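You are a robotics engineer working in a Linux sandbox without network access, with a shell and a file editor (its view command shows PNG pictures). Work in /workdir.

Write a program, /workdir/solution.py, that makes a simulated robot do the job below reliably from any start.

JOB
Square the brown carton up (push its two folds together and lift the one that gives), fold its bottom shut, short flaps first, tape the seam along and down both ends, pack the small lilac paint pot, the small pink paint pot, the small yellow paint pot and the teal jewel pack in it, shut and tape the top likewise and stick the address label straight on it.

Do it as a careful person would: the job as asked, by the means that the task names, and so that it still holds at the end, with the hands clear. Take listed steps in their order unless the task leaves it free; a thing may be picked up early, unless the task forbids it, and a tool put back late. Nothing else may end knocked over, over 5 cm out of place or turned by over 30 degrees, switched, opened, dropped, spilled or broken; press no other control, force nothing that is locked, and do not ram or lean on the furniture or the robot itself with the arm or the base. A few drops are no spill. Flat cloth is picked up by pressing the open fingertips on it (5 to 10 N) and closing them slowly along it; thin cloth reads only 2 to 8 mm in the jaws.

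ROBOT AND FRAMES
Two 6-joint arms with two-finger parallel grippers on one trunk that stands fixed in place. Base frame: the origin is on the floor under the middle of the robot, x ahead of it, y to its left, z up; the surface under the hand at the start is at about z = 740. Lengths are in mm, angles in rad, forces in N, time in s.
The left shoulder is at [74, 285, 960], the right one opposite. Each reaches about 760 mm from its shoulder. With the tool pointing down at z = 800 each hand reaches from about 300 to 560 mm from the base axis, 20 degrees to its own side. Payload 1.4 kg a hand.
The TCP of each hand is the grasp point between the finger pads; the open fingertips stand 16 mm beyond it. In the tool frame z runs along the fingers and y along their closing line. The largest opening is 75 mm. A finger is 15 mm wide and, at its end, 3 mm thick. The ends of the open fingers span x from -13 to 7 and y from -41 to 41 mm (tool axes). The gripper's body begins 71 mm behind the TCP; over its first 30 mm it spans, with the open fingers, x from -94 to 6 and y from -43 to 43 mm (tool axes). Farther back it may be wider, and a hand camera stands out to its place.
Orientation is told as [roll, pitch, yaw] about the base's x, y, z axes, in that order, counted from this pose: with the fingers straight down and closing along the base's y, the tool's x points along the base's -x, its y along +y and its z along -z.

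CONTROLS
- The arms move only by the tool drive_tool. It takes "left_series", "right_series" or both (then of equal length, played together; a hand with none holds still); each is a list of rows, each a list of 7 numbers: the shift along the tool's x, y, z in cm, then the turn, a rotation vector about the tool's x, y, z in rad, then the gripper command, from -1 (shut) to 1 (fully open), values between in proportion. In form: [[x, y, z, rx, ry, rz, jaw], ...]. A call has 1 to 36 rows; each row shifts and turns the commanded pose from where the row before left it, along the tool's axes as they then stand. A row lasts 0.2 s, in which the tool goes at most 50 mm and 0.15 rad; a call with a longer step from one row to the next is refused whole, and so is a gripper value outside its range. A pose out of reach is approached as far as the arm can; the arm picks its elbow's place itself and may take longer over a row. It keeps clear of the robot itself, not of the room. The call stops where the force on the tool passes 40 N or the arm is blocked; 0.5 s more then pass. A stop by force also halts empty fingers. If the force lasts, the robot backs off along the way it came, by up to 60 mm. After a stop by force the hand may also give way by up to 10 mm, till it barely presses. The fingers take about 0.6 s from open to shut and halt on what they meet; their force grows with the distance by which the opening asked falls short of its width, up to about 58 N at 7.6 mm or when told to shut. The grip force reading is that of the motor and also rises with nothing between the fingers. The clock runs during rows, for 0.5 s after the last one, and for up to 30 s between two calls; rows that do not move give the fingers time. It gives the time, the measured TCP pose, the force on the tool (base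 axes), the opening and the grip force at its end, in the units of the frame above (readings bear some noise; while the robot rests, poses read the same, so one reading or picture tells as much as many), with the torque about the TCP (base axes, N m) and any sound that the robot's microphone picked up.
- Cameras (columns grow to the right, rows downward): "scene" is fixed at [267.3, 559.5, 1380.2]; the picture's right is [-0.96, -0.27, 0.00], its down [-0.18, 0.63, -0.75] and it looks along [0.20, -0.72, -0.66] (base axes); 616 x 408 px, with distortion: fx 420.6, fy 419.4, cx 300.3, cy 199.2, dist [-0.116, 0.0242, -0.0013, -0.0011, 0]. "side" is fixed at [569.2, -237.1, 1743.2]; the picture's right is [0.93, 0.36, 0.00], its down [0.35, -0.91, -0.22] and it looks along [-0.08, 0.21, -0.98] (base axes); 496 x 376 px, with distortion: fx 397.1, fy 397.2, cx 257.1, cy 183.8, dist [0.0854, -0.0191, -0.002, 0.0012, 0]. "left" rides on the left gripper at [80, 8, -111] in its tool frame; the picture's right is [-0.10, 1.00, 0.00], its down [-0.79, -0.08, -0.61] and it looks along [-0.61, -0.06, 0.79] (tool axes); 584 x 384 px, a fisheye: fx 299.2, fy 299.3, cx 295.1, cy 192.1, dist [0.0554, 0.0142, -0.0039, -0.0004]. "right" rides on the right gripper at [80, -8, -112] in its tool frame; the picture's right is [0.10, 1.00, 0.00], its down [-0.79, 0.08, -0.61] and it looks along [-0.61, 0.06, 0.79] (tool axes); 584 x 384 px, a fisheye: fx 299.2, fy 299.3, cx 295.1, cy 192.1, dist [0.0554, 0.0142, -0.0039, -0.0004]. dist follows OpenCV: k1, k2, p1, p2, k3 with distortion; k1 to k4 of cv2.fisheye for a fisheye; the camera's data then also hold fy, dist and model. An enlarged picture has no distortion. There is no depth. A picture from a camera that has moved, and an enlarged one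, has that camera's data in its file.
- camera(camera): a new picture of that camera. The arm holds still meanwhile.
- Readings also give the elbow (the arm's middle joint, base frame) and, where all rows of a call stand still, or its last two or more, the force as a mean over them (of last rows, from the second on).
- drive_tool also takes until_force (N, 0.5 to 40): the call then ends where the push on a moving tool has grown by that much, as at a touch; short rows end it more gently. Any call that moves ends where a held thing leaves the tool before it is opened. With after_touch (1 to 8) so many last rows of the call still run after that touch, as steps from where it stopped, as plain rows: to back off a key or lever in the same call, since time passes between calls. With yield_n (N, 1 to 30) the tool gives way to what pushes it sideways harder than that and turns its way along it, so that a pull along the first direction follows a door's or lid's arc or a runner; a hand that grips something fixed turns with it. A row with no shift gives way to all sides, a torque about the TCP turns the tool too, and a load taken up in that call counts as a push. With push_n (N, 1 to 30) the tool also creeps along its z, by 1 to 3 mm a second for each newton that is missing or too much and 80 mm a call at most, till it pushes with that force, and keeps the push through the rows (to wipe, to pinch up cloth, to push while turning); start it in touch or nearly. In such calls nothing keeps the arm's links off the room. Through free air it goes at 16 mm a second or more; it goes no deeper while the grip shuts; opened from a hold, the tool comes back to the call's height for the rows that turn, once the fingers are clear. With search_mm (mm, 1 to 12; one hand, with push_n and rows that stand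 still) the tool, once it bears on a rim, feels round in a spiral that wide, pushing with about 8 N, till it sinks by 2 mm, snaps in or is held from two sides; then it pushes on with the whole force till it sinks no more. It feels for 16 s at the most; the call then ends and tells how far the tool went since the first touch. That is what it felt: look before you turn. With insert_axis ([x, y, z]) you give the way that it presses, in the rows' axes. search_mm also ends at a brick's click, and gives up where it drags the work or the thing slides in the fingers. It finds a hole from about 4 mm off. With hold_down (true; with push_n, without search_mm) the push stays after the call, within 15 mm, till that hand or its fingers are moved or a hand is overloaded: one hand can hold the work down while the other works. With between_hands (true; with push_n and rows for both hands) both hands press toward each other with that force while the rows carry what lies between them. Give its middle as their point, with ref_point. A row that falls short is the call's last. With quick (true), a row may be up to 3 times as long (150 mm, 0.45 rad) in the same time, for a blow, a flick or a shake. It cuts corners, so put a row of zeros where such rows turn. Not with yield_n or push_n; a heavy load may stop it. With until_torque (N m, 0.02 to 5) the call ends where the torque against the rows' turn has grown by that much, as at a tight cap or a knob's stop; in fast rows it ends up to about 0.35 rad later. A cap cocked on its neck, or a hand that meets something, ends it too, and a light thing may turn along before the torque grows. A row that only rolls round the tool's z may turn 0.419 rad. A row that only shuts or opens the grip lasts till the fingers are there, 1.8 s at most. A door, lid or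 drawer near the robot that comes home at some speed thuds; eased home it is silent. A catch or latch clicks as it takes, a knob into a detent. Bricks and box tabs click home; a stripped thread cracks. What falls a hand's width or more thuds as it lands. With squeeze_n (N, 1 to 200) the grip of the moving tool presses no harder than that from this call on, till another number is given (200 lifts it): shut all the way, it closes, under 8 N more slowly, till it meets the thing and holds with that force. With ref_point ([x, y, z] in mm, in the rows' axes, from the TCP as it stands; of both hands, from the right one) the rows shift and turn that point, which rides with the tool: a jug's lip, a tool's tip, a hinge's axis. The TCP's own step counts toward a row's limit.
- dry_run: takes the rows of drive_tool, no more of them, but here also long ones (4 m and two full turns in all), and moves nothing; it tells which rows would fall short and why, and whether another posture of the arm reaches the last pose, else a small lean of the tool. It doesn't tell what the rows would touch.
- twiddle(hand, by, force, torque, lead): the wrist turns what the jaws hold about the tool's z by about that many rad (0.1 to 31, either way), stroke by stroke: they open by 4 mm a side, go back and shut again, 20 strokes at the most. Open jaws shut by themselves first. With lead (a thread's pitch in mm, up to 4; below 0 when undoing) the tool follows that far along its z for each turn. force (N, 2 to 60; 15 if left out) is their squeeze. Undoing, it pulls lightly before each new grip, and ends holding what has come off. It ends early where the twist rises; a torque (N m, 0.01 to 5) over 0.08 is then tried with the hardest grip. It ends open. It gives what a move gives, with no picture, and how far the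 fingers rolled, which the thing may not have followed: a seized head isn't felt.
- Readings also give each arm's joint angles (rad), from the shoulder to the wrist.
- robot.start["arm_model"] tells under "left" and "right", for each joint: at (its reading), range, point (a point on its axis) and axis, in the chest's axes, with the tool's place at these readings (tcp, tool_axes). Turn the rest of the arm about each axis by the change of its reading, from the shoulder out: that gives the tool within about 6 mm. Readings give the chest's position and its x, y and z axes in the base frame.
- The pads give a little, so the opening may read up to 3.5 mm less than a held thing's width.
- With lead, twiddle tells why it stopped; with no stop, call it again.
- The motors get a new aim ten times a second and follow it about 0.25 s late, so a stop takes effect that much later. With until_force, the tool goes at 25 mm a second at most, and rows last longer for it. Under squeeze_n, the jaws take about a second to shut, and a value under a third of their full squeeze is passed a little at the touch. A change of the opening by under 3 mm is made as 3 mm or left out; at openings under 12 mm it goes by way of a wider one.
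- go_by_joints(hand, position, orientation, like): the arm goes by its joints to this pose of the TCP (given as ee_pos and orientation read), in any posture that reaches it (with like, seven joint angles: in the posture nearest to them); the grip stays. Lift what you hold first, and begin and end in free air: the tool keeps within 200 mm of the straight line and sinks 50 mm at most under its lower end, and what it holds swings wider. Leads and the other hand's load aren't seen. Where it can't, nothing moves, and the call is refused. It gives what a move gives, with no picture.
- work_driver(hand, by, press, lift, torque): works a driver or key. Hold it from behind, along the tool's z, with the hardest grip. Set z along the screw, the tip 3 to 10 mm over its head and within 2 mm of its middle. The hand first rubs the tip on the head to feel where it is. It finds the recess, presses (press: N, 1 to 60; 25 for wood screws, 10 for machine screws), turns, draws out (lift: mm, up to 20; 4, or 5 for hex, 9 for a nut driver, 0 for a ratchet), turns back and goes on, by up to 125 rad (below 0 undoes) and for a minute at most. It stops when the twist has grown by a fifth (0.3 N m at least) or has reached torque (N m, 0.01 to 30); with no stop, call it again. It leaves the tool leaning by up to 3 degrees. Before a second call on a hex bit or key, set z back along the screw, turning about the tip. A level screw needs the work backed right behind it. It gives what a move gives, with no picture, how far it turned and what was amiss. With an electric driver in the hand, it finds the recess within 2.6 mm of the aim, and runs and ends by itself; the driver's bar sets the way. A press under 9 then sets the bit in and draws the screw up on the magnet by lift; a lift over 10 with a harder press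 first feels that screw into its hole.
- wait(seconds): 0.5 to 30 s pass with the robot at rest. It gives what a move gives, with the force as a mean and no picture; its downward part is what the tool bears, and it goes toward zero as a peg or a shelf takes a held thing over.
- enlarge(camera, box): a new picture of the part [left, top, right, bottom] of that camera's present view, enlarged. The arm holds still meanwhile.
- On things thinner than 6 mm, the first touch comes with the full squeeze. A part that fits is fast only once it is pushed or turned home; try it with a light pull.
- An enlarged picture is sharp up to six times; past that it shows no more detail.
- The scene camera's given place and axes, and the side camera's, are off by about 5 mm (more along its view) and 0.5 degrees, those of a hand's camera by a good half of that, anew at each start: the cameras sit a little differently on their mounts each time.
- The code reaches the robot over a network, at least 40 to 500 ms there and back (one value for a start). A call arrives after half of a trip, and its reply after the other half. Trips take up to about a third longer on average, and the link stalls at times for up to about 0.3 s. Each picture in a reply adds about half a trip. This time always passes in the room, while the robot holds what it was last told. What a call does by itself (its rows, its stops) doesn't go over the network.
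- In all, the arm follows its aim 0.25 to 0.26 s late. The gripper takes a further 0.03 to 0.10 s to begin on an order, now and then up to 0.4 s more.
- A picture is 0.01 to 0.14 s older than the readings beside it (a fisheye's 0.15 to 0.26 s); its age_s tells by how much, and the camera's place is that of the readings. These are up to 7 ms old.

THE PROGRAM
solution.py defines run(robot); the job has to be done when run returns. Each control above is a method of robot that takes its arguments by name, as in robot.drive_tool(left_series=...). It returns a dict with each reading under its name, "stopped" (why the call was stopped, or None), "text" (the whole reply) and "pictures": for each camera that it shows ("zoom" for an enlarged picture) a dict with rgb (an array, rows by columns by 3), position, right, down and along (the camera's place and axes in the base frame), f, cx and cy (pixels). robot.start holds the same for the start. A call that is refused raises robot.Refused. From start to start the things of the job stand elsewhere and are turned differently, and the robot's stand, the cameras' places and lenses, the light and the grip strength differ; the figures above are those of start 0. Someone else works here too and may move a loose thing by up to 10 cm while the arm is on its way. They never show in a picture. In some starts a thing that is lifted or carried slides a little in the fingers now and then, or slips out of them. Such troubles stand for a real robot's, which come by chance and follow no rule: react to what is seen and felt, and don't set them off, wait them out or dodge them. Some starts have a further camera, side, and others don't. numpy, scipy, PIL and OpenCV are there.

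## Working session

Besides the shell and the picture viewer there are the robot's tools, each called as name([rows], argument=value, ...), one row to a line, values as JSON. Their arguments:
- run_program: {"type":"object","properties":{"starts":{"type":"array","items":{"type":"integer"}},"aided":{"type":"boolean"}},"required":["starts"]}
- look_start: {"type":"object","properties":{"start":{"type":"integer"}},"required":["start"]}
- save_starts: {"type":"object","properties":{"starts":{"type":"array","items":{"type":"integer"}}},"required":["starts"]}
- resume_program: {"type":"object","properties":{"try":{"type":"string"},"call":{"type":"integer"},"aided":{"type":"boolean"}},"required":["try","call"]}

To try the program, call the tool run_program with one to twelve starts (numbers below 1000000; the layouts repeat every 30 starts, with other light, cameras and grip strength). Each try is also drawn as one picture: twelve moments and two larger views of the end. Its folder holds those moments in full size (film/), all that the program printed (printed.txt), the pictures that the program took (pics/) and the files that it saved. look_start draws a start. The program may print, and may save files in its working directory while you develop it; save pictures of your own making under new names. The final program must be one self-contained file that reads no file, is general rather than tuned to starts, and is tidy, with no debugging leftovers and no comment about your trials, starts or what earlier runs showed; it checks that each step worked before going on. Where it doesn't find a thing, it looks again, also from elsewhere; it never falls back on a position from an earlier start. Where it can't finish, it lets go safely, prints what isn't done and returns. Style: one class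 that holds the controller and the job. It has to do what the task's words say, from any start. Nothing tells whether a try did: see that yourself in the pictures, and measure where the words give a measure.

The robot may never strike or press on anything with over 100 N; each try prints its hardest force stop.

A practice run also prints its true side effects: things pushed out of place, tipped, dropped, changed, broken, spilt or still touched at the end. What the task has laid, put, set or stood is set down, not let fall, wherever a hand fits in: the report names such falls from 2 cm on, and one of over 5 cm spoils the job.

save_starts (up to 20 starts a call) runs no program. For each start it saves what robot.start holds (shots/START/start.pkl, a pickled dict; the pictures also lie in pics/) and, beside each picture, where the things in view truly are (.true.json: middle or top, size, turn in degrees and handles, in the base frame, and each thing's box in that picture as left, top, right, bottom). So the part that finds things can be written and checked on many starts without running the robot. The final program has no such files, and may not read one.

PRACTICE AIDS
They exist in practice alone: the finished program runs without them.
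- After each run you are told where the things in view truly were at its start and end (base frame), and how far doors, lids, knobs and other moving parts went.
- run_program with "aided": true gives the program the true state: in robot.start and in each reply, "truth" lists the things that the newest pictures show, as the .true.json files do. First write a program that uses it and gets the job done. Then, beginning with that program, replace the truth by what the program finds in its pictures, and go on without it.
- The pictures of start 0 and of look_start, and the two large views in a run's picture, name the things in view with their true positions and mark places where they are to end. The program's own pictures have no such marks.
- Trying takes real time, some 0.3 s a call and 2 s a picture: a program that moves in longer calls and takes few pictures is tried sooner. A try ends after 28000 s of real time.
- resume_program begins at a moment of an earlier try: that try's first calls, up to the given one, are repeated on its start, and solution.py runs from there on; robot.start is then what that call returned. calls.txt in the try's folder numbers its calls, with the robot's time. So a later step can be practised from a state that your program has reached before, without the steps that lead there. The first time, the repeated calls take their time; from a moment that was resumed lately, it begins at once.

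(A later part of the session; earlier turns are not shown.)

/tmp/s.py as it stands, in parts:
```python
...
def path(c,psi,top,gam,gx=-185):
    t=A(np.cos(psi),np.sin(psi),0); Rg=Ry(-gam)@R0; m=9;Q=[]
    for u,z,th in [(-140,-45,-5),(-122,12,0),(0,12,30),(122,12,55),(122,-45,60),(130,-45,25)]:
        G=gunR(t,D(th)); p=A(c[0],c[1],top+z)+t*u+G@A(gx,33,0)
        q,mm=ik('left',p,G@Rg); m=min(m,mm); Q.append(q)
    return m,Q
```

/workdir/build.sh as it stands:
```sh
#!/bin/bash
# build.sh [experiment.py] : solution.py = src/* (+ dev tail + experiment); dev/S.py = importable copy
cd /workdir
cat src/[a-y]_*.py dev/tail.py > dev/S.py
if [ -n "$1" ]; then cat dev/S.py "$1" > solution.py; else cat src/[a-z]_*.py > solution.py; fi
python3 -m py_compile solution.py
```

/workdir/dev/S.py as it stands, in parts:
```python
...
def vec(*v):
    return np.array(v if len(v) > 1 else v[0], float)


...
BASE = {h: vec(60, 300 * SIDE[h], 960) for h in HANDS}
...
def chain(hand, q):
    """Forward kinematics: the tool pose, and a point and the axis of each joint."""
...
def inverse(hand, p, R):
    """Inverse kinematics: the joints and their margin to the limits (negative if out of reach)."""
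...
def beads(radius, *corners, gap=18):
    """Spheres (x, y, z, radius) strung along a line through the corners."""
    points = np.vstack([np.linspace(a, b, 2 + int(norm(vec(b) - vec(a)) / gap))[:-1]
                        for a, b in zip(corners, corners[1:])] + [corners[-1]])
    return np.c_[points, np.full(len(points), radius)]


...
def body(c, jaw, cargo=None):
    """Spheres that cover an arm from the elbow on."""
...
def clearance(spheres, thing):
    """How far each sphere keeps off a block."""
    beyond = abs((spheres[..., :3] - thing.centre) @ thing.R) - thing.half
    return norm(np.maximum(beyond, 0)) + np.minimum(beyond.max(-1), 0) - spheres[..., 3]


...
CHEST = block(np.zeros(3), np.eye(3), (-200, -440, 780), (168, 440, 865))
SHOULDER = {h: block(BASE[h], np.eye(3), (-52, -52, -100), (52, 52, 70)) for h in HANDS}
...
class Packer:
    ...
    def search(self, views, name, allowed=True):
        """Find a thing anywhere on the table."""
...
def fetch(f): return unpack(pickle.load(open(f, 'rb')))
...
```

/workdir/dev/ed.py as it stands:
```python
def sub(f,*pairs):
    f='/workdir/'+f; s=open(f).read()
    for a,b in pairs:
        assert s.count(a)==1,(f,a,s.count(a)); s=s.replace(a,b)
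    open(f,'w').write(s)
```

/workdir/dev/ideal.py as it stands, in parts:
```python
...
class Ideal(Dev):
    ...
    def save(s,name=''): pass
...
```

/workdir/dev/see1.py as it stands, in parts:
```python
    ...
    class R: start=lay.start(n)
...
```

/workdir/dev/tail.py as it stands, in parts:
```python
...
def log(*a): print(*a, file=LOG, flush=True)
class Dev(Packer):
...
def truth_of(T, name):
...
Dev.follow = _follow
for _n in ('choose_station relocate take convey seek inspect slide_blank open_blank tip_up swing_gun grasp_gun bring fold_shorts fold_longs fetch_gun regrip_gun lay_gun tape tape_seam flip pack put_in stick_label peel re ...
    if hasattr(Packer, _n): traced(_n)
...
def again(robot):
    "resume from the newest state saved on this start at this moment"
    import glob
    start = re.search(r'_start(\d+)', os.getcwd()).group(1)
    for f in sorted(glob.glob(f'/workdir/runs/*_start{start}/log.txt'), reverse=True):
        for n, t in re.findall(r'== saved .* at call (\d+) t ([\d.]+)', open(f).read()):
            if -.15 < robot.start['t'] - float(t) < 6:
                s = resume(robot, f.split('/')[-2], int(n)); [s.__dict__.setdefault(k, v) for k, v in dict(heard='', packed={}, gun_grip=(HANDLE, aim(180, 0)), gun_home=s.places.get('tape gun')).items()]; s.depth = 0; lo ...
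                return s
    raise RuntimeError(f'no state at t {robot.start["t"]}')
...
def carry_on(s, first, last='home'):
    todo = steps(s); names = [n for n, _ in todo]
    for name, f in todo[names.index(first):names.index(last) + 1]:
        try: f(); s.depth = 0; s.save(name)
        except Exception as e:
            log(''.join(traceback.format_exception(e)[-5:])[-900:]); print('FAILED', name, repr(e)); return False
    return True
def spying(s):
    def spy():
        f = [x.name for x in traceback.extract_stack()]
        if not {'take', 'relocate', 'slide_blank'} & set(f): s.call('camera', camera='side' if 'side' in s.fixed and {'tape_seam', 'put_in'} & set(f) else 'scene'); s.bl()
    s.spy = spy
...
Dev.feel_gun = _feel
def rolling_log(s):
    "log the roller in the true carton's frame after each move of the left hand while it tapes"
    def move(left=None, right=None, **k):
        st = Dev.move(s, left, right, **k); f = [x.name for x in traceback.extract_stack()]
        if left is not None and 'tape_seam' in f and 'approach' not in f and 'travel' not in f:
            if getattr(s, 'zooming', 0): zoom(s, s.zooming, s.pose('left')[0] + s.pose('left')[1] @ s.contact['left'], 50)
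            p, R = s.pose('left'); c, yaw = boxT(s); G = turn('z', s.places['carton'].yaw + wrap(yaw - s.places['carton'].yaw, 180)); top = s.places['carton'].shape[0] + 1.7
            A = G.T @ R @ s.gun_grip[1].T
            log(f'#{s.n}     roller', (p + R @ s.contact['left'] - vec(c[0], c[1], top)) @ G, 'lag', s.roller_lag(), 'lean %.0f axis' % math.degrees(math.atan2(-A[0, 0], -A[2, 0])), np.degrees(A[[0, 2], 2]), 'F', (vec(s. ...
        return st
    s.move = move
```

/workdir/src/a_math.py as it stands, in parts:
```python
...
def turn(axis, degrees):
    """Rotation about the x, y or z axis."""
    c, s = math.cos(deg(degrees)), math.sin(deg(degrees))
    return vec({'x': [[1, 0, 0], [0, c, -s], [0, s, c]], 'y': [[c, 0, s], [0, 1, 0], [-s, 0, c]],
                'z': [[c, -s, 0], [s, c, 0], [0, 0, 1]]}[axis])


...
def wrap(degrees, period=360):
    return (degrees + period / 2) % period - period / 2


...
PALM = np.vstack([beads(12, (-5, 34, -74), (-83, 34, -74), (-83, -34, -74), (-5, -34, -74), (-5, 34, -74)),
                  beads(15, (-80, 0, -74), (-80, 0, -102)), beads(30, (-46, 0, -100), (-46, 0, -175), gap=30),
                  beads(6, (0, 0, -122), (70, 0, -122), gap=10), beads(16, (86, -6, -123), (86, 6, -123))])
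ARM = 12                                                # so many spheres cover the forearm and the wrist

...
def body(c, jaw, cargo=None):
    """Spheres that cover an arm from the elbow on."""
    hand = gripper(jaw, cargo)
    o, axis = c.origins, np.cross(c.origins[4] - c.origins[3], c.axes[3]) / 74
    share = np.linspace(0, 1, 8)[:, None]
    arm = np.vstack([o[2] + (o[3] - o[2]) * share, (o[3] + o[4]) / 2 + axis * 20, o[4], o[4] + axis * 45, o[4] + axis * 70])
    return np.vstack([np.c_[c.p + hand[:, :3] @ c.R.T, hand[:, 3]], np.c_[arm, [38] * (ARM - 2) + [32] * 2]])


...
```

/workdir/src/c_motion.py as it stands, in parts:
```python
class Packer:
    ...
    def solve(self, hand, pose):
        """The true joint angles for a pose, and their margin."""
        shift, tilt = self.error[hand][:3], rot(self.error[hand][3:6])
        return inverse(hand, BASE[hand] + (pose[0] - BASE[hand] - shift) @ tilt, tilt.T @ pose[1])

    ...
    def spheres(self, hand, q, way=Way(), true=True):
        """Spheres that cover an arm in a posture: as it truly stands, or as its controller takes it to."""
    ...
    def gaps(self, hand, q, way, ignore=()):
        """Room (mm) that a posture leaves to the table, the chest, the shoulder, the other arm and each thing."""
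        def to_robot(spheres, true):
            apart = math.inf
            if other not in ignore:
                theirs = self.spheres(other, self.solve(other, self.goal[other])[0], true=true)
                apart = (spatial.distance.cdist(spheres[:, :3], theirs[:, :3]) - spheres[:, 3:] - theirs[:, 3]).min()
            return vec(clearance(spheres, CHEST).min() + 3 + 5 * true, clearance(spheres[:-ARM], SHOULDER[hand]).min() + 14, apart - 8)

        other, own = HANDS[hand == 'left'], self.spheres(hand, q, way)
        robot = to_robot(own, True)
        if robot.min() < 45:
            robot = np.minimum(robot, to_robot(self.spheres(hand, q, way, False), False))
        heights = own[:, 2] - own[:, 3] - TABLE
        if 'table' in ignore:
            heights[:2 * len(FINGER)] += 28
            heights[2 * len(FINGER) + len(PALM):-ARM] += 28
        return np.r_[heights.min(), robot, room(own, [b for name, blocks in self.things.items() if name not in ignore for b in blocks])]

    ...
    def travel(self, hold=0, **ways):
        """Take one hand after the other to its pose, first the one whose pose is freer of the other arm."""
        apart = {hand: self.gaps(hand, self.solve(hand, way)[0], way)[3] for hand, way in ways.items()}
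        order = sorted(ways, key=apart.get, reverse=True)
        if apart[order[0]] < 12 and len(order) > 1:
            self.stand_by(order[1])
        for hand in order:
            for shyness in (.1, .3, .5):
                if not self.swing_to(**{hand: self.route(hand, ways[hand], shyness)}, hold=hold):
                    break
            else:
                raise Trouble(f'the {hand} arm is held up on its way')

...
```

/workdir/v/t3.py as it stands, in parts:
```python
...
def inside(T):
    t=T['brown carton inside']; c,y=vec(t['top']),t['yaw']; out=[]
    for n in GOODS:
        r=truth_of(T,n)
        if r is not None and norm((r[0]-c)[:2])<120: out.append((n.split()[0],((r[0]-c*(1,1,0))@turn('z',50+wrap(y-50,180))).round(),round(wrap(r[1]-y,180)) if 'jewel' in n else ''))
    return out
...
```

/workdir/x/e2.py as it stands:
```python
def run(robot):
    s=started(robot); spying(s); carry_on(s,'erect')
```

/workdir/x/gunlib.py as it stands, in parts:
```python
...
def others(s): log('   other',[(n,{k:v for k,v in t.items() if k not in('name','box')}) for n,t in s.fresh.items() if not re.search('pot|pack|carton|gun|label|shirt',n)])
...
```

run_program(starts=[5])

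```text
start 5: the program ran to its end; ended at 85 s after 164 calls; force stops 0; side effects: none; picture: runs/078_start5/film.png
truly, at the start (base frame, mm): brown carton middle [497.0, 46.0, 742.0], turned -98.0 degrees; small lilac paint pot middle [520.0, -411.0, 759.0], turned -120.0 degrees; brown carton inside top [453.0, 53.0, 818.0], turned -98.0 degrees; small pink paint pot middle [468.0, -244.0, 759.0], turned -13.0 degrees; small yellow paint pot middle [339.0, -269.0, 759.0], turned -89.0 degrees; teal jewel pack middle [257.0, -114.0, 753.0], turned 6.0 degrees; address label middle [554.0, -297.0, 815.0], turned -83.0 degrees; brown carton front bottom flap middle [409.0, 59.0, 742.0], turned to 0.0 degrees (shut 90.0, open 0.0); brown carton left bottom flap middle [418.0, 93.0, 748.0], turned to 0.0 degrees (shut 90.0, open 0.0); brown carton back bottom flap middle [387.0, -89.0, 751.0], turned to 0.0 degrees (shut 90.0, open 0.0); brown carton left wall middle [502.0, 81.0, 748.0], turned to 2.0 degrees (shut 90.0, open 0.0); brown carton back wall middle [475.0, -102.0, 751.0], turned to 178.0 degrees (shut 90.0, open 0.0); label feeder middle [580.0, -294.0, 777.0], turned -83.0 degrees; brown carton back top flap middle [563.0, -115.0, 751.0], turned to 0.0 degrees (shut 90.0, open 0.0); brown carton left top flap middle [586.0, 69.0, 748.0], turned to 0.0 degrees (shut 90.0, open 0.0); brown carton front top flap middle [585.0, 34.0, 742.0], turned to 0.0 degrees (shut 90.0, open 0.0)
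truly, at the end (base frame, mm): brown carton middle [497.0, 46.0, 742.0], turned -98.0 degrees; small lilac paint pot middle [520.0, -411.0, 759.0], turned -120.0 degrees; brown carton inside top [453.0, 53.0, 818.0], turned -98.0 degrees; small pink paint pot middle [468.0, -244.0, 759.0], turned -13.0 degrees; small yellow paint pot middle [339.0, -269.0, 759.0], turned -89.0 degrees; teal jewel pack middle [257.0, -114.0, 753.0], turned 6.0 degrees; address label middle [554.0, -297.0, 815.0], turned -83.0 degrees; label feeder middle [580.0, -294.0, 777.0], turned -83.0 degrees; brown carton right bottom flap middle [386.0, -124.0, 744.0], turned to -0.0 degrees (shut 90.0, open 0.0); brown carton right wall middle [470.0, -137.0, 744.0], turned to 2.0 degrees (shut 90.0, open 0.0); brown carton back bottom flap middle [387.0, -89.0, 751.0], turned to 0.0 degrees (shut 90.0, open 0.0); brown carton back wall middle [475.0, -102.0, 751.0], turned to 178.0 degrees (shut 90.0, open 0.0); brown carton right top flap middle [554.0, -149.0, 744.0], turned to -0.0 degrees (shut 90.0, open 0.0); brown carton back top flap middle [563.0, -115.0, 751.0], turned to 0.0 degrees (shut 90.0, open 0.0); red tape gun middle [480.0, 324.0, 769.0], turned 6.0 degrees; brown carton front bottom flap middle [409.0, 59.0, 742.0], turned to 0.0 degrees (shut 90.0, open 0.0)
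truly, parts that move: brown carton front bottom flap turns from 90 (shut) to 0 (open) degrees: 0 at the start, 0 to 0 on the way, 0 at the end; brown carton left bottom flap turns from 90 (shut) to 0 (open) degrees: 0 at the start, 0 to 0 on the way, 0 at the end; brown carton back bottom flap turns from 90 (shut) to 0 (open) degrees: 0 at the start, 0 to 0 on the way, 0 at the end; brown carton left wall turns from 90 (shut) to 0 (open) degrees: 2 at the start, 2 to 2 on the way, 2 at the end; brown carton back wall turns from 90 (shut) to 0 (open) degrees: 178 at the start, 178 to 178 on the way, 178 at the end; brown carton back top flap turns from 90 (shut) to 0 (open) degrees: 0 at the start, 0 to 0 on the way, 0 at the end; brown carton left top flap turns from 90 (shut) to 0 (open) degrees: 0 at the start, 0 to 0 on the way, 0 at the end; brown carton front top flap turns from 90 (shut) to 0 (open) degrees: 0 at the start, 0 to 0 on the way, 0 at the end
```

```bash
cd /workdir; ./build.sh x/e2.py; cd v; cat > t6.py <<'E'
import sys; sys.path.insert(0,'../dev')
from ideal import *
out=fetch('../runs/078_start5/probe.pkl'); print(out[0][1][:300]); rows=[]
for poses,t in out:
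    m=re.search(r'row (\d+)',t); k=int(m.group(1))-1 if m else None
    def desc(p):
        c=chain('right',inverse('right',*p)[0]); sp=body(c,75); o=c.origins
        g=clearance(sp[:-12],SHOULDER['right']); up=beads(0,o[1],o[2],gap=5)[:,:3]; D=(spatial.distance.cdist(sp[:-12,:3],up)-sp[:-12,3:]).min(1)
        cam=c.p+c.R@vec(86,0,-123); ax=np.hypot(*(cam-BASE['right'])[:2])
        return 'ch%4.0f sh%4.0f(%d) up%4.0f(%d) cam r%4.0f z%4.0f'%(clearance(sp,CHEST).min(),g.min(),g.argmin()-len(g),D.min(),D.argmin()-len(g),ax,cam[2]),clearance(sp,CHEST).min(),cam[2]
    if k is not None and k>6 and 'meet' in t:
        d=desc(poses[k])
        if d[1]>5: rows.append((d[2],d[0]+' '+re.search(r'meet [^;)]*',t).group(0)[5:]))
for r in sorted(rows)[::2]: print(r[1])
E
python3 t6.py
```

```text
every row is in reach
ch  13 sh -21(-2) up  61(-2) cam r  63 z 894 the robot's body
ch   6 sh -20(-2) up  43(-2) cam r  54 z 910 the robot's body
ch  18 sh -15(-1) up  43(-1) cam r  59 z 914 the robot's body
ch  11 sh -12(-2) up  49(-2) cam r  75 z 929 the robot's body
ch  57 sh   1(-1) up  36(-1) cam r  72 z 945 the robot's body
ch  36 sh -13(-2) up  41(-2) cam r  79 z 957 the robot's body
ch  33 sh  -9(-1) up  40(-1) cam r  67 z 959 the robot's body
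ch  29 sh -12(-2) up  41(-2) cam r  79 z 966 the robot's body
ch  15 sh -10(-2) up  43(-1) cam r  78 z 969 the robot's body
ch  36 sh   1(-1) up  38(-1) cam r  72 z 981 the robot's body
ch  57 sh  -9(-1) up  39(-2) cam r  64 z 998 the robot's body
ch   6 sh  -7(-2) up  41(-2) cam r  68 z1009 the robot's body
ch  80 sh -18(-2) up  42(-2) cam r  60 z1010 the robot's body
ch  85 sh -30(-1) up  37(-1) cam r  43 z1014 the robot's body
ch  66 sh -15(-2) up  42(-2) cam r  47 z1031 the robot's body
ch  81 sh   7(-2) up  32(-1) cam r   6 z1053 the robot's body
```

```bash
cd /workdir; cat > v/e.py <<'E'
import sys; sys.path.insert(0,'dev')
from ed import sub
sub('src/a_math.py',("ARM = 12                                                # so many spheres cover the forearm and the wrist","ARM = vec([48] * 6 + [38] * 10 + [32] * 2)              # radii of spheres along the upper arm, the forearm and the wrist"),
('''    """Spheres that cover an arm from the elbow on."""''','''    """Spheres that cover a hand and then its arm."""'''),
('''    share = np.linspace(0, 1, 8)[:, None]
    arm = np.vstack([o[2] + (o[3] - o[2]) * share, (o[3] + o[4]) / 2 + axis * 20, o[4], o[4] + axis * 45, o[4] + axis * 70])
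    return np.vstack([np.c_[c.p + hand[:, :3] @ c.R.T, hand[:, 3]], np.c_[arm, [38] * (ARM - 2) + [32] * 2]])
''','''    share = np.arange(8)[:, None] / 7
    arm = np.vstack([o[1] + (o[2] - o[1]) * share[:6], o[2] + (o[3] - o[2]) * share,
                     (o[3] + o[4]) / 2 + axis * 20, o[4], o[4] + axis * 45, o[4] + axis * 70])
    return np.vstack([np.c_[c.p + hand[:, :3] @ c.R.T, hand[:, 3]], np.c_[arm, ARM]])


def apart(some, others):
    """How far two sets of spheres keep off each other."""
    return (spatial.distance.cdist(some[:, :3], others[:, :3]) - some[:, 3:] - others[:, 3]).min()
'''))
sub('src/c_motion.py',('''            apart = math.inf
            if other not in ignore:
                theirs = self.spheres(other, self.solve(other, self.goal[other])[0], true=true)
                apart = (spatial.distance.cdist(spheres[:, :3], theirs[:, :3]) - spheres[:, 3:] - theirs[:, 3]).min()
            return vec(clearance(spheres, CHEST).min() + 3 + 5 * true, clearance(spheres[:-ARM], SHOULDER[hand]).min() + 14, apart - 8)
''','''            tool, arm = np.split(spheres, [-len(ARM)])
            theirs = None if other in ignore else self.spheres(other, self.solve(other, self.goal[other])[0], true=true)
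            return vec(clearance(spheres, CHEST).min() + 3 + 5 * true, min(clearance(tool, SHOULDER[hand]).min() + 8, apart(tool, arm[:6])),
                       math.inf if theirs is None else apart(spheres, theirs) - 8)
'''),("len(PALM):-ARM]","len(PALM):-len(ARM)]"),("the chest, the shoulder, the other arm and each thing","the chest, its own upper arm, the other arm and each thing"),
("""        apart = {hand: self.gaps(hand, self.solve(hand, way)[0], way)[3] for hand, way in ways.items()}
        order = sorted(ways, key=apart.get, reverse=True)
        if apart[order[0]] < 12""","""        leeway = {hand: self.gaps(hand, self.solve(hand, way)[0], way)[3] for hand, way in ways.items()}
        order = sorted(ways, key=leeway.get, reverse=True)
        if leeway[order[0]] < 12"""))
sub('dev/tail.py',("flip pack put_in","flip pack put_in lower_into"),("def rolling_log(s):",'''def inside(s):
    t = s.T['brown carton inside']; c, y = vec(t['top']), t['yaw']; Y = s.places['carton'].yaw
    log('   inside', *[f'{n.split()[0]} {((r[0] - c * (1, 1, 0)) @ turn("z", Y + wrap(y - Y, 180))).round()}' + (' %d°' % wrap(r[1] - y, 180)) * ('jewel' in n) for n in s.packed for r in [truth_of(s.T, n)] if r])
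def _put(s, *a, f=Dev.put_in):
    f(s, *a); p = getattr(s, 'seen', None); c = s.places['carton']
    if p and not hasattr(s, 'out'):
        log('   seen', ((p.at - c.at) @ turn('z', c.yaw)).round(), 'm%.2f' % p.match); inside(s); s.depth = 0; s.save('put')
Dev.put_in = _put
def rolling_log(s):'''),("s.depth = 0; log('resumed', f, n)","s.depth = 0; s.packed = list(s.packed); log('resumed', f, n)"))
E
python3 v/e.py; cat > x/e4.py <<'E'
def run(robot):
    s=again(robot); spying(s); carry_on(s,'pack')
E
./build.sh x/e4.py; cd v; time python3 ../dev/ideal.py 24 5 2 6
```

```text
== 24: sim 1053 cpu 19: horts(400 20 90°)14; longs(400 20 28°)14; 0.8; h_gun(408 465 70°)14; pack(380 -15 35°)14; pack(380 -15 52°)14; 0.4; 0.3; 0.8; horts(400 20 90°)14; longs(400 20 28°)12; 0.8
== 5: sim 1172 cpu 29: erect(425 31 95°)14 cpu8; reloc yellow(341 -266>360 -320); reloc pink(471 -241>420 -420); reloc jewel(259 -111>320 -420); horts(400 20 90°)14; longs(400 20 28°)14; 0.8;  !fold_longs[4] l:cmdarm-1 r:cmdarm-1; h_gun(408 465 78°)14; pack(380 -40 35°)14; pack(380 -40 52°)14; 0.4; 0.9; horts(400 20 90°)14; longs(400 20 28°)12; 0.8;  !fold_longs[4] l:cmdarm-0 r:cmdarm-0
== 2: sim 1126 cpu 45: erect(400 -68 111°)9 cpu13; reloc yellow(332 -301>320 -520); erect(400 -68 111°)9 stay cpu4; horts(400 -17 90°)14; longs(375 -17 22°)14; 0.7; h_gun(333 365 78°)14; pack(380 -77 35°)14; pack(380 -77 52°)14; 0.4; 0.9; horts(400 -17 90°)14; longs(400 33 28°)12; 0.8
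== 6: sim 1129 cpu 23: erect(400 120 110°)10; reloc jewel(528 -150>560 -220); horts(425 45 90°)14; longs(425 45 28°)14; 1.0; h_gun(360 528 85°)14; pack(405 10 35°)14; pack(405 10 52°)14; 0.4; 0.9; reloc pink(706 -60>540 -200); horts(425 45 90°)14; longs(425 45 28°)14; 0.8
real	1m7.732s
user	1m57.271s
sys	0m0.205s
```

```bash
cd /workdir
./build.sh x/e2.py
```

```text
(no output)
```

run_program(starts=[24,7,4,5,2,6], aided=true)

```text
start 24: the program ran to its end; ended at 536 s after 330 calls; force stops 0; side effects: class gun is still touched; picture: runs/079_start24/film.png
truly, at the start (base frame, mm): brown carton middle [411.0, 33.0, 742.0], turned -72.0 degrees; small lilac paint pot middle [312.0, -321.0, 759.0], turned 157.0 degrees; brown carton inside top [368.0, 19.0, 818.0], turned -72.0 degrees; small pink paint pot middle [469.0, -315.0, 759.0], turned -79.0 degrees; small yellow paint pot middle [297.0, -185.0, 759.0], turned -104.0 degrees; teal jewel pack middle [377.0, -411.0, 753.0], turned 26.0 degrees; address label middle [601.0, -312.0, 815.0], turned -96.0 degrees; brown carton left bottom flap middle [319.0, 39.0, 748.0], turned to 0.0 degrees (shut 90.0, open 0.0); brown carton front bottom flap middle [326.0, 5.0, 742.0], turned to 0.0 degrees (shut 90.0, open 0.0); brown carton left wall middle [400.0, 66.0, 748.0], turned to 2.0 degrees (shut 90.0, open 0.0); brown carton back bottom flap middle [374.0, -138.0, 751.0], turned to 0.0 degrees (shut 90.0, open 0.0); brown carton right bottom flap middle [388.0, -170.0, 744.0], turned to -0.0 degrees (shut 90.0, open 0.0); brown carton back wall middle [458.0, -110.0, 751.0], turned to 178.0 degrees (shut 90.0, open 0.0); brown carton left top flap middle [480.0, 93.0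, 748.0], turned to 0.0 degrees (shut 90.0, open 0.0); brown carton front top flap middle [495.0, 61.0, 742.0], turned to 0.0 degrees (shut 90.0, open 0.0); label feeder middle [627.0, -314.0, 777.0], turned -96.0 degrees
truly, at the end (base frame, mm): brown carton middle [416.0, -1.0, 866.0], turned -172.0 degrees; small lilac paint pot middle [312.0, -321.0, 759.0], turned 157.0 degrees; small pink paint pot middle [469.0, -315.0, 759.0], turned -79.0 degrees; small yellow paint pot middle [297.0, -185.0, 759.0], turned -104.0 degrees; teal jewel pack middle [377.0, -411.0, 753.0], turned 26.0 degrees; address label middle [601.0, -312.0, 815.0], turned -96.0 degrees; red tape gun middle [214.0, -89.0, 1136.0], turned 95.0 degrees; brown carton front bottom flap middle [420.0, -31.0, 940.0], turned to 53.3 degrees (shut 90.0, open 0.0); brown carton left bottom flap middle [498.0, -66.0, 911.0], turned to 93.5 degrees (shut 90.0, open 0.0); brown carton back bottom flap middle [430.0, -124.0, 941.0], turned to 52.2 degrees (shut 90.0, open 0.0); brown carton right bottom flap middle [352.0, -89.0, 912.0], turned to 92.3 degrees (shut 90.0, open 0.0); brown carton left wall middle [536.0, -62.0, 866.0], turned to 88.4 degrees (shut 90.0, open 0.0); brown carton back wall middle [434.0, -154.0, 866.0], turned to 91.6 degrees (shut 90.0, open 0.0); brown carton front top flap middle [416.0, -1.0, 778.0], turned to -0.0 degrees (shut 90.0, open 0.0); brown carton left top flap middle [535.0, -62.0, 782.0], turned to 1.1 degrees (shut 90.0, open 0.0); brown carton right top flap middle [314.0, -93.0, 782.0], turned to 0.0 degrees (shut 90.0, open 0.0)
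truly, parts that move: brown carton left bottom flap turns from 90 (shut) to 0 (open) degrees: 0 at the start, 0 to 166.8 on the way, 93.5 at the end; brown carton front bottom flap turns from 90 (shut) to 0 (open) degrees: 0 at the start, -1.5 to 90.5 on the way, 53.3 at the end; brown carton left wall turns from 90 (shut) to 0 (open) degrees: 2 at the start, 2 to 135 on the way, 88.4 at the end; brown carton back bottom flap turns from 90 (shut) to 0 (open) degrees: 0 at the start, -1.6 to 88.6 on the way, 52.2 at the end; brown carton right bottom flap turns from 90 (shut) to 0 (open) degrees: -0 at the start, -0 to 164.6 on the way, 92.3 at the end; brown carton back wall turns from 90 (shut) to 0 (open) degrees: 178 at the start, 45 to 178 on the way, 91.6 at the end; brown carton left top flap turns from 90 (shut) to 0 (open) degrees: 0 at the start, 0 to 9.8 on the way, 1.1 at the end; brown carton front top flap turns from 90 (shut) to 0 (open) degrees: 0 at the start, -5.1 to 2 on the way, -0 at the end
saved mapped 30
saved erect 144
saved shorts1 180
saved longs1 244
FAILED tape1 Trouble('the left hand cannot get at the carton')

start 7: the program ran to its end; ended at 367 s after 177 calls; force stops 1, the hardest at 40 N; side effects: none; picture: runs/079_start7/film.png
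truly, at the start (base frame, mm): brown carton middle [493.0, 55.0, 742.0], turned -90.0 degrees; small lilac paint pot middle [399.0, -348.0, 759.0], turned 105.0 degrees; brown carton inside top [448.0, 55.0, 818.0], turned -90.0 degrees; small pink paint pot middle [651.0, -298.0, 759.0], turned -106.0 degrees; small yellow paint pot middle [521.0, -483.0, 759.0], turned -19.0 degrees; teal jewel pack middle [347.0, -464.0, 753.0], turned 157.0 degrees; address label middle [510.0, -283.0, 815.0], turned -84.0 degrees; brown carton front bottom flap middle [404.0, 55.0, 742.0], turned to 0.0 degrees (shut 90.0, open 0.0); brown carton back bottom flap middle [404.0, -95.0, 751.0], turned to 0.0 degrees (shut 90.0, open 0.0); brown carton left bottom flap middle [408.0, 90.0, 748.0], turned to 0.0 degrees (shut 90.0, open 0.0); brown carton left wall middle [493.0, 90.0, 748.0], turned to 2.0 degrees (shut 90.0, open 0.0); brown carton back wall middle [493.0, -95.0, 751.0], turned to 178.0 degrees (shut 90.0, open 0.0); label feeder middle [536.0, -280.0, 777.0], turned -84.0 degrees; brown carton left top flap middle [578.0, 90.0, 748.0], turned to 0.0 degrees (shut 90.0, open 0.0); brown carton front top flap middle [582.0, 55.0, 742.0], turned to 0.0 degrees (shut 90.0, open 0.0); brown carton back top flap middle [582.0, -95.0, 751.0], turned to 0.0 degrees (shut 90.0, open 0.0)
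truly, at the end (base frame, mm): brown carton middle [381.0, 122.0, 742.0], turned -83.0 degrees; small lilac paint pot middle [399.0, -348.0, 759.0], turned 105.0 degrees; small pink paint pot middle [651.0, -298.0, 759.0], turned -106.0 degrees; small yellow paint pot middle [521.0, -483.0, 759.0], turned -19.0 degrees; teal jewel pack middle [347.0, -464.0, 753.0], turned 157.0 degrees; address label middle [510.0, -283.0, 815.0], turned -84.0 degrees; brown carton back bottom flap middle [296.0, 88.0, 893.0], turned to 0.1 degrees (shut 90.0, open 0.0); brown carton back wall middle [384.0, 99.0, 894.0], turned to 99.2 degrees (shut 90.0, open 0.0); brown carton left wall middle [369.0, 222.0, 818.0], turned to 80.8 degrees (shut 90.0, open 0.0); brown carton right bottom flap middle [312.0, -11.0, 817.0], turned to 0.2 degrees (shut 90.0, open 0.0); brown carton left top flap middle [453.0, 231.0, 818.0], turned to 1.5 degrees (shut 90.0, open 0.0); brown carton left bottom flap middle [285.0, 211.0, 818.0], turned to 0.1 degrees (shut 90.0, open 0.0); brown carton back top flap middle [472.0, 110.0, 893.0], turned to 0.1 degrees (shut 90.0, open 0.0); brown carton right wall middle [396.0, 0.0, 817.0], turned to 80.8 degrees (shut 90.0, open 0.0); brown carton front bottom flap middle [293.0, 112.0, 742.0], turned to 0.0 degrees (shut 90.0, open 0.0); brown carton right top flap middle [480.0, 10.0, 817.0], turned to -0.0 degrees (shut 90.0, open 0.0)
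truly, parts that move: brown carton front bottom flap turns from 90 (shut) to 0 (open) degrees: 0 at the start, 0 to 0.1 on the way, 0 at the end; brown carton back bottom flap turns from 90 (shut) to 0 (open) degrees: 0 at the start, 0 to 0.1 on the way, 0.1 at the end; brown carton left bottom flap turns from 90 (shut) to 0 (open) degrees: 0 at the start, 0 to 0.1 on the way, 0.1 at the end; brown carton left wall turns from 90 (shut) to 0 (open) degrees: 2 at the start, 2 to 135 on the way, 80.8 at the end; brown carton back wall turns from 90 (shut) to 0 (open) degrees: 178 at the start, 45 to 178 on the way, 99.2 at the end; brown carton left top flap turns from 90 (shut) to 0 (open) degrees: 0 at the start, 0 to 3.1 on the way, 1.5 at the end; brown carton front top flap turns from 90 (shut) to 0 (open) degrees: 0 at the start, 0 to 0.7 on the way, 0.7 at the end; brown carton back top flap turns from 90 (shut) to 0 (open) degrees: 0 at the start, 0 to 0.1 on the way, 0.1 at the end
saved mapped 30
FAILED erect Trouble('the carton is not to be seen')

start 4: the program ran to its end; ended at 920 s after 614 calls; force stops 0; side effects: none; picture: runs/079_start4/film.png
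truly, at the start (base frame, mm): brown carton middle [438.0, 133.0, 742.0], turned -25.0 degrees; small lilac paint pot middle [756.0, -102.0, 759.0], turned -118.0 degrees; brown carton inside top [419.0, 93.0, 818.0], turned -25.0 degrees; small pink paint pot middle [520.0, -124.0, 759.0], turned -40.0 degrees; small yellow paint pot middle [607.0, -240.0, 759.0], turned 138.0 degrees; teal jewel pack middle [704.0, -155.0, 753.0], turned 127.0 degrees; address label middle [768.0, 24.0, 815.0], turned -61.0 degrees; brown carton left bottom flap middle [370.0, 71.0, 748.0], turned to 0.0 degrees (shut 90.0, open 0.0); brown carton front bottom flap middle [400.0, 53.0, 742.0], turned to 0.0 degrees (shut 90.0, open 0.0); brown carton left wall middle [406.0, 148.0, 748.0], turned to 2.0 degrees (shut 90.0, open 0.0); brown carton left top flap middle [442.0, 225.0, 748.0], turned to 0.0 degrees (shut 90.0, open 0.0); brown carton front top flap middle [476.0, 213.0, 742.0], turned to 0.0 degrees (shut 90.0, open 0.0); brown carton back bottom flap middle [535.0, -11.0, 751.0], turned to 0.0 degrees (shut 90.0, open 0.0); brown carton back wall middle [573.0, 69.0, 751.0], turned to 178.0 degrees (shut 90.0, open 0.0); brown carton right bottom flap middle [569.0, -23.0, 744.0], turned to -0.0 degrees (shut 90.0, open 0.0); brown carton back top flap middle [611.0, 150.0, 751.0], turned to 0.0 degrees (shut 90.0, open 0.0)
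truly, at the end (base frame, mm): brown carton middle [460.0, -39.0, 792.0], turned -131.0 degrees; small lilac paint pot middle [756.0, -102.0, 759.0], turned -118.0 degrees; brown carton inside top [402.0, 11.0, 748.0], turned -131.0 degrees; small pink paint pot middle [421.0, -31.0, 765.0], turned 152.0 degrees; small yellow paint pot middle [361.0, 9.0, 765.0], turned 1.0 degrees; teal jewel pack middle [562.0, -194.0, 753.0], turned -174.0 degrees; address label middle [768.0, 24.0, 815.0], turned -61.0 degrees; brown carton right top flap middle [327.0, -76.0, 877.0], turned to -0.6 degrees (shut 90.0, open 0.0); brown carton front top flap middle [460.0, -39.0, 881.0], turned to -0.1 degrees (shut 90.0, open 0.0); brown carton right wall middle [327.0, -76.0, 792.0], turned to 87.4 degrees (shut 90.0, open 0.0); brown carton back top flap middle [340.0, 56.0, 881.0], turned to 0.9 degrees (shut 90.0, open 0.0); brown carton right bottom flap middle [350.0, -46.0, 746.0], turned to 89.9 degrees (shut 90.0, open 0.0); brown carton front bottom flap middle [431.0, -14.0, 742.0], turned to 90.2 degrees (shut 90.0, open 0.0); brown carton left top flap middle [473.0, 93.0, 877.0], turned to 0.9 degrees (shut 90.0, open 0.0); brown carton back wall middle [340.0, 57.0, 792.0], turned to 92.6 degrees (shut 90.0, open 0.0); red tape gun middle [306.0, 393.0, 769.0], turned 84.0 degrees
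truly, parts that move: brown carton left bottom flap turns from 90 (shut) to 0 (open) degrees: 0 at the start, 0 to 158.9 on the way, 89.9 at the end; brown carton front bottom flap turns from 90 (shut) to 0 (open) degrees: 0 at the start, -1.7 to 90.4 on the way, 90.2 at the end; brown carton left wall turns from 90 (shut) to 0 (open) degrees: 2 at the start, 2 to 135 on the way, 87.4 at the end; brown carton left top flap turns from 90 (shut) to 0 (open) degrees: 0 at the start, 0 to 8.6 on the way, 0.9 at the end; brown carton front top flap turns from 90 (shut) to 0 (open) degrees: 0 at the start, -1.2 to 5.1 on the way, -0.1 at the end; brown carton back bottom flap turns from 90 (shut) to 0 (open) degrees: 0 at the start, -1.5 to 90.5 on the way, 90.2 at the end; brown carton back wall turns from 90 (shut) to 0 (open) degrees: 178 at the start, 45 to 178 on the way, 92.6 at the end; brown carton right bottom flap turns from 90 (shut) to 0 (open) degrees: -0 at the start, -0.1 to 167.7 on the way, 89.9 at the end
saved mapped 30
saved erect 161
saved shorts1 197
saved longs1 267
saved tape1 363
saved flip 389
saved put 445
saved put 481
FAILED pack Trouble('the jewel pack is not to be seen')

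start 5: the program ran to its end; ended at 1770 s after 937 calls; force stops 0; side effects: none; picture: runs/079_start5/film.png
truly, at the start (base frame, mm): brown carton middle [497.0, 46.0, 742.0], turned -98.0 degrees; small lilac paint pot middle [520.0, -411.0, 759.0], turned -120.0 degrees; brown carton inside top [453.0, 53.0, 818.0], turned -98.0 degrees; small pink paint pot middle [468.0, -244.0, 759.0], turned -13.0 degrees; small yellow paint pot middle [339.0, -269.0, 759.0], turned -89.0 degrees; teal jewel pack middle [257.0, -114.0, 753.0], turned 6.0 degrees; address label middle [554.0, -297.0, 815.0], turned -83.0 degrees; brown carton front bottom flap middle [409.0, 59.0, 742.0], turned to 0.0 degrees (shut 90.0, open 0.0); brown carton left bottom flap middle [418.0, 93.0, 748.0], turned to 0.0 degrees (shut 90.0, open 0.0); brown carton back bottom flap middle [387.0, -89.0, 751.0], turned to 0.0 degrees (shut 90.0, open 0.0); brown carton left wall middle [502.0, 81.0, 748.0], turned to 2.0 degrees (shut 90.0, open 0.0); brown carton back wall middle [475.0, -102.0, 751.0], turned to 178.0 degrees (shut 90.0, open 0.0); label feeder middle [580.0, -294.0, 777.0], turned -83.0 degrees; brown carton back top flap middle [563.0, -115.0, 751.0], turned to 0.0 degrees (shut 90.0, open 0.0); brown carton left top flap middle [586.0, 69.0, 748.0], turned to 0.0 degrees (shut 90.0, open 0.0); brown carton front top flap middle [585.0, 34.0, 742.0], turned to 0.0 degrees (shut 90.0, open 0.0)
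truly, at the end (base frame, mm): brown carton middle [430.0, -51.0, 792.0], turned -153.0 degrees; address label middle [414.0, -13.0, 845.0], turned -64.0 degrees; red tape gun middle [482.0, 322.0, 769.0], turned 6.0 degrees; brown carton back wall middle [358.0, 84.0, 792.0], turned to 91.8 degrees (shut 90.0, open 0.0); brown carton back top flap middle [375.0, 50.0, 843.0], turned to 90.3 degrees (shut 90.0, open 0.0); brown carton left top flap middle [460.0, 48.0, 836.0], turned to 94.4 degrees (shut 90.0, open 0.0); brown carton left wall middle [494.0, 66.0, 792.0], turned to 88.2 degrees (shut 90.0, open 0.0); brown carton back bottom flap middle [375.0, 50.0, 742.0], turned to 90.0 degrees (shut 90.0, open 0.0); brown carton right top flap middle [328.0, -16.0, 839.0], turned to 90.3 degrees (shut 90.0, open 0.0); brown carton front top flap middle [413.0, -17.0, 843.0], turned to 90.3 degrees (shut 90.0, open 0.0); folded teal t-shirt middle [563.0, 545.0, 771.0], turned -89.0 degrees; brown carton right wall middle [294.0, -34.0, 792.0], turned to 88.2 degrees (shut 90.0, open 0.0); folded teal t-shirt middle [573.0, 549.0, 750.0], turned -91.0 degrees
truly, parts that move: brown carton front bottom flap turns from 90 (shut) to 0 (open) degrees: 0 at the start, -1.8 to 90.5 on the way, 90 at the end; brown carton left bottom flap turns from 90 (shut) to 0 (open) degrees: 0 at the start, 0 to 164.6 on the way, 89.7 at the end; brown carton back bottom flap turns from 90 (shut) to 0 (open) degrees: 0 at the start, -1.5 to 90.6 on the way, 90 at the end; brown carton left wall turns from 90 (shut) to 0 (open) degrees: 2 at the start, 2 to 135 on the way, 88.2 at the end; brown carton back wall turns from 90 (shut) to 0 (open) degrees: 178 at the start, 45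 to 178 on the way, 91.8 at the end; brown carton back top flap turns from 90 (shut) to 0 (open) degrees: 0 at the start, -2.2 to 90.4 on the way, 90.3 at the end; brown carton left top flap turns from 90 (shut) to 0 (open) degrees: 0 at the start, -1.5 to 164.4 on the way, 94.4 at the end; brown carton front top flap turns from 90 (shut) to 0 (open) degrees: 0 at the start, -0.2 to 90.5 on the way, 90.3 at the end
saved mapped 30
saved erect 195
saved shorts1 231
saved longs1 293
saved tape1 388
saved flip 414
saved put 468
saved put 502
saved put 615
saved put 652
saved pack 652
saved shorts2 689
saved longs2 791
saved tape2 858
saved label 902
saved home 937

start 2: the program ran to its end; ended at 132 s after 69 calls; force stops 0; side effects: none; picture: runs/079_start2/film.png
truly, at the start (base frame, mm): brown carton middle [393.0, 5.0, 742.0], turned -90.0 degrees; small lilac paint pot middle [235.0, -481.0, 759.0], turned 37.0 degrees; brown carton inside top [348.0, 5.0, 818.0], turned -90.0 degrees; small pink paint pot middle [315.0, -388.0, 759.0], turned 103.0 degrees; small yellow paint pot middle [335.0, -298.0, 759.0], turned -67.0 degrees; teal jewel pack middle [221.0, -327.0, 753.0], turned -42.0 degrees; address label middle [416.0, -423.0, 815.0], turned -96.0 degrees; brown carton front bottom flap middle [304.0, 5.0, 742.0], turned to 0.0 degrees (shut 90.0, open 0.0); brown carton left bottom flap middle [308.0, 40.0, 748.0], turned to 0.0 degrees (shut 90.0, open 0.0); label feeder middle [442.0, -426.0, 777.0], turned -96.0 degrees; brown carton back bottom flap middle [304.0, -145.0, 751.0], turned to 0.0 degrees (shut 90.0, open 0.0); brown carton left wall middle [393.0, 40.0, 748.0], turned to 2.0 degrees (shut 90.0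, open 0.0); brown carton right bottom flap middle [308.0, -180.0, 744.0], turned to -0.0 degrees (shut 90.0, open 0.0); brown carton back wall middle [393.0, -145.0, 751.0], turned to 178.0 degrees (shut 90.0, open 0.0); brown carton right wall middle [393.0, -180.0, 744.0], turned to 2.0 degrees (shut 90.0, open 0.0); brown carton left top flap middle [478.0, 40.0, 748.0], turned to 0.0 degrees (shut 90.0, open 0.0)
truly, at the end (base frame, mm): brown carton middle [401.0, -62.0, 742.0], turned -67.0 degrees; small lilac paint pot middle [235.0, -481.0, 759.0], turned 37.0 degrees; brown carton inside top [360.0, -79.0, 818.0], turned -67.0 degrees; small pink paint pot middle [315.0, -388.0, 759.0], turned 103.0 degrees; small yellow paint pot middle [282.0, -492.0, 759.0], turned -109.0 degrees; teal jewel pack middle [221.0, -327.0, 753.0], turned -42.0 degrees; address label middle [416.0, -423.0, 815.0], turned -96.0 degrees; brown carton left bottom flap middle [309.0, -63.0, 748.0], turned to 0.0 degrees (shut 90.0, open 0.0); brown carton left wall middle [387.0, -29.0, 748.0], turned to 2.0 degrees (shut 90.0, open 0.0); brown carton front bottom flap middle [320.0, -97.0, 742.0], turned to 0.0 degrees (shut 90.0, open 0.0); brown carton back bottom flap middle [379.0, -234.0, 751.0], turned to 0.0 degrees (shut 90.0, open 0.0); brown carton left top flap middle [465.0, 4.0, 748.0], turned to 0.0 degrees (shut 90.0, open 0.0); brown carton right bottom flap middle [396.0, -265.0, 744.0], turned to -0.0 degrees (shut 90.0, open 0.0); brown carton front top flap middle [483.0, -27.0, 742.0], turned to 0.0 degrees (shut 90.0, open 0.0); brown carton back wall middle [460.0, -199.0, 751.0], turned to 178.0 degrees (shut 90.0, open 0.0); red tape gun middle [367.0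, 210.0, 769.0], turned 8.0 degrees
truly, parts that move: brown carton front bottom flap turns from 90 (shut) to 0 (open) degrees: 0 at the start, 0 to 0 on the way, 0 at the end; brown carton left bottom flap turns from 90 (shut) to 0 (open) degrees: 0 at the start, 0 to 0 on the way, 0 at the end; brown carton back bottom flap turns from 90 (shut) to 0 (open) degrees: 0 at the start, 0 to 0 on the way, 0 at the end; brown carton left wall turns from 90 (shut) to 0 (open) degrees: 2 at the start, 2 to 2 on the way, 2 at the end; brown carton right bottom flap turns from 90 (shut) to 0 (open) degrees: -0 at the start, -0 to -0 on the way, -0 at the end; brown carton back wall turns from 90 (shut) to 0 (open) degrees: 178 at the start, 178 to 178 on the way, 178 at the end; brown carton right wall turns from 90 (shut) to 0 (open) degrees: 2 at the start, 2 to 2 on the way, 2 at the end; brown carton left top flap turns from 90 (shut) to 0 (open) degrees: 0 at the start, 0 to 0 on the way, 0 at the end
saved mapped 30
FAILED erect KeyError('lilac pot')

start 6: the program ran to its end; ended at 167 s after 104 calls; force stops 0; side effects: none; picture: runs/079_start6/film.png
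truly, at the start (base frame, mm): brown carton middle [415.0, 189.0, 742.0], turned -31.0 degrees; small lilac paint pot middle [619.0, -125.0, 759.0], turned 147.0 degrees; brown carton inside top [392.0, 151.0, 818.0], turned -31.0 degrees; small pink paint pot middle [710.0, -63.0, 759.0], turned 49.0 degrees; small yellow paint pot middle [661.0, -215.0, 759.0], turned -105.0 degrees; teal jewel pack middle [533.0, -152.0, 753.0], turned 50.0 degrees; address label middle [735.0, 49.0, 815.0], turned -63.0 degrees; brown carton left bottom flap middle [341.0, 134.0, 748.0], turned to 0.0 degrees (shut 90.0, open 0.0); brown carton left wall middle [385.0, 207.0, 748.0], turned to 2.0 degrees (shut 90.0, open 0.0); brown carton front bottom flap middle [370.0, 113.0, 742.0], turned to 0.0 degrees (shut 90.0, open 0.0); brown carton left top flap middle [428.0, 280.0, 748.0], turned to 0.0 degrees (shut 90.0, open 0.0); brown carton front top flap middle [461.0, 265.0, 742.0], turned to 0.0 degrees (shut 90.0, open 0.0); red tape gun middle [274.0, 373.0, 769.0], turned 53.0 degrees; brown carton back bottom flap middle [498.0, 36.0, 751.0], turned to 0.0 degrees (shut 90.0, open 0.0); brown carton right bottom flap middle [531.0, 21.0, 744.0], turned to -0.0 degrees (shut 90.0, open 0.0); brown carton back wall middle [544.0, 112.0, 751.0], turned to 178.0 degrees (shut 90.0, open 0.0)
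truly, at the end (base frame, mm): brown carton middle [415.0, 161.0, 742.0], turned -38.0 degrees; small lilac paint pot middle [619.0, -125.0, 759.0], turned 147.0 degrees; brown carton inside top [388.0, 126.0, 818.0], turned -38.0 degrees; small pink paint pot middle [710.0, -63.0, 759.0], turned 49.0 degrees; small yellow paint pot middle [661.0, -215.0, 759.0], turned -105.0 degrees; teal jewel pack middle [567.0, -223.0, 753.0], turned 42.0 degrees; address label middle [735.0, 49.0, 815.0], turned -63.0 degrees; brown carton left wall middle [387.0, 182.0, 748.0], turned to 2.0 degrees (shut 90.0, open 0.0); brown carton left top flap middle [439.0, 250.0, 748.0], turned to 0.0 degrees (shut 90.0, open 0.0); brown carton front top flap middle [470.0, 231.0, 742.0], turned to 0.0 degrees (shut 90.0, open 0.0); brown carton left bottom flap middle [335.0, 115.0, 748.0], turned to 0.0 degrees (shut 90.0, open 0.0); brown carton front bottom flap middle [361.0, 91.0, 742.0], turned to 0.0 degrees (shut 90.0, open 0.0); brown carton back bottom flap middle [479.0, -1.0, 751.0], turned to 0.5 degrees (shut 90.0, open 0.0); brown carton back wall middle [533.0, 69.0, 751.0], turned to 178.0 degrees (shut 90.0, open 0.0); brown carton back top flap middle [588.0, 139.0, 751.0], turned to 0.0 degrees (shut 90.0, open 0.0); red tape gun middle [274.0, 373.0, 769.0], turned 53.0 degrees
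truly, parts that move: brown carton left bottom flap turns from 90 (shut) to 0 (open) degrees: 0 at the start, 0 to 0 on the way, 0 at the end; brown carton left wall turns from 90 (shut) to 0 (open) degrees: 2 at the start, 2 to 2 on the way, 2 at the end; brown carton front bottom flap turns from 90 (shut) to 0 (open) degrees: 0 at the start, 0 to 0 on the way, 0 at the end; brown carton left top flap turns from 90 (shut) to 0 (open) degrees: 0 at the start, 0 to 0 on the way, 0 at the end; brown carton front top flap turns from 90 (shut) to 0 (open) degrees: 0 at the start, 0 to 0 on the way, 0 at the end; brown carton back bottom flap turns from 90 (shut) to 0 (open) degrees: 0 at the start, 0 to 0.5 on the way, 0.5 at the end; brown carton right bottom flap turns from 90 (shut) to 0 (open) degrees: -0 at the start, -0.1 to -0 on the way, -0.1 at the end; brown carton back wall turns from 90 (shut) to 0 (open) degrees: 178 at the start, 178 to 178 on the way, 178 at the end
saved mapped 30
FAILED erect Trouble('the blank is not to be seen')
```

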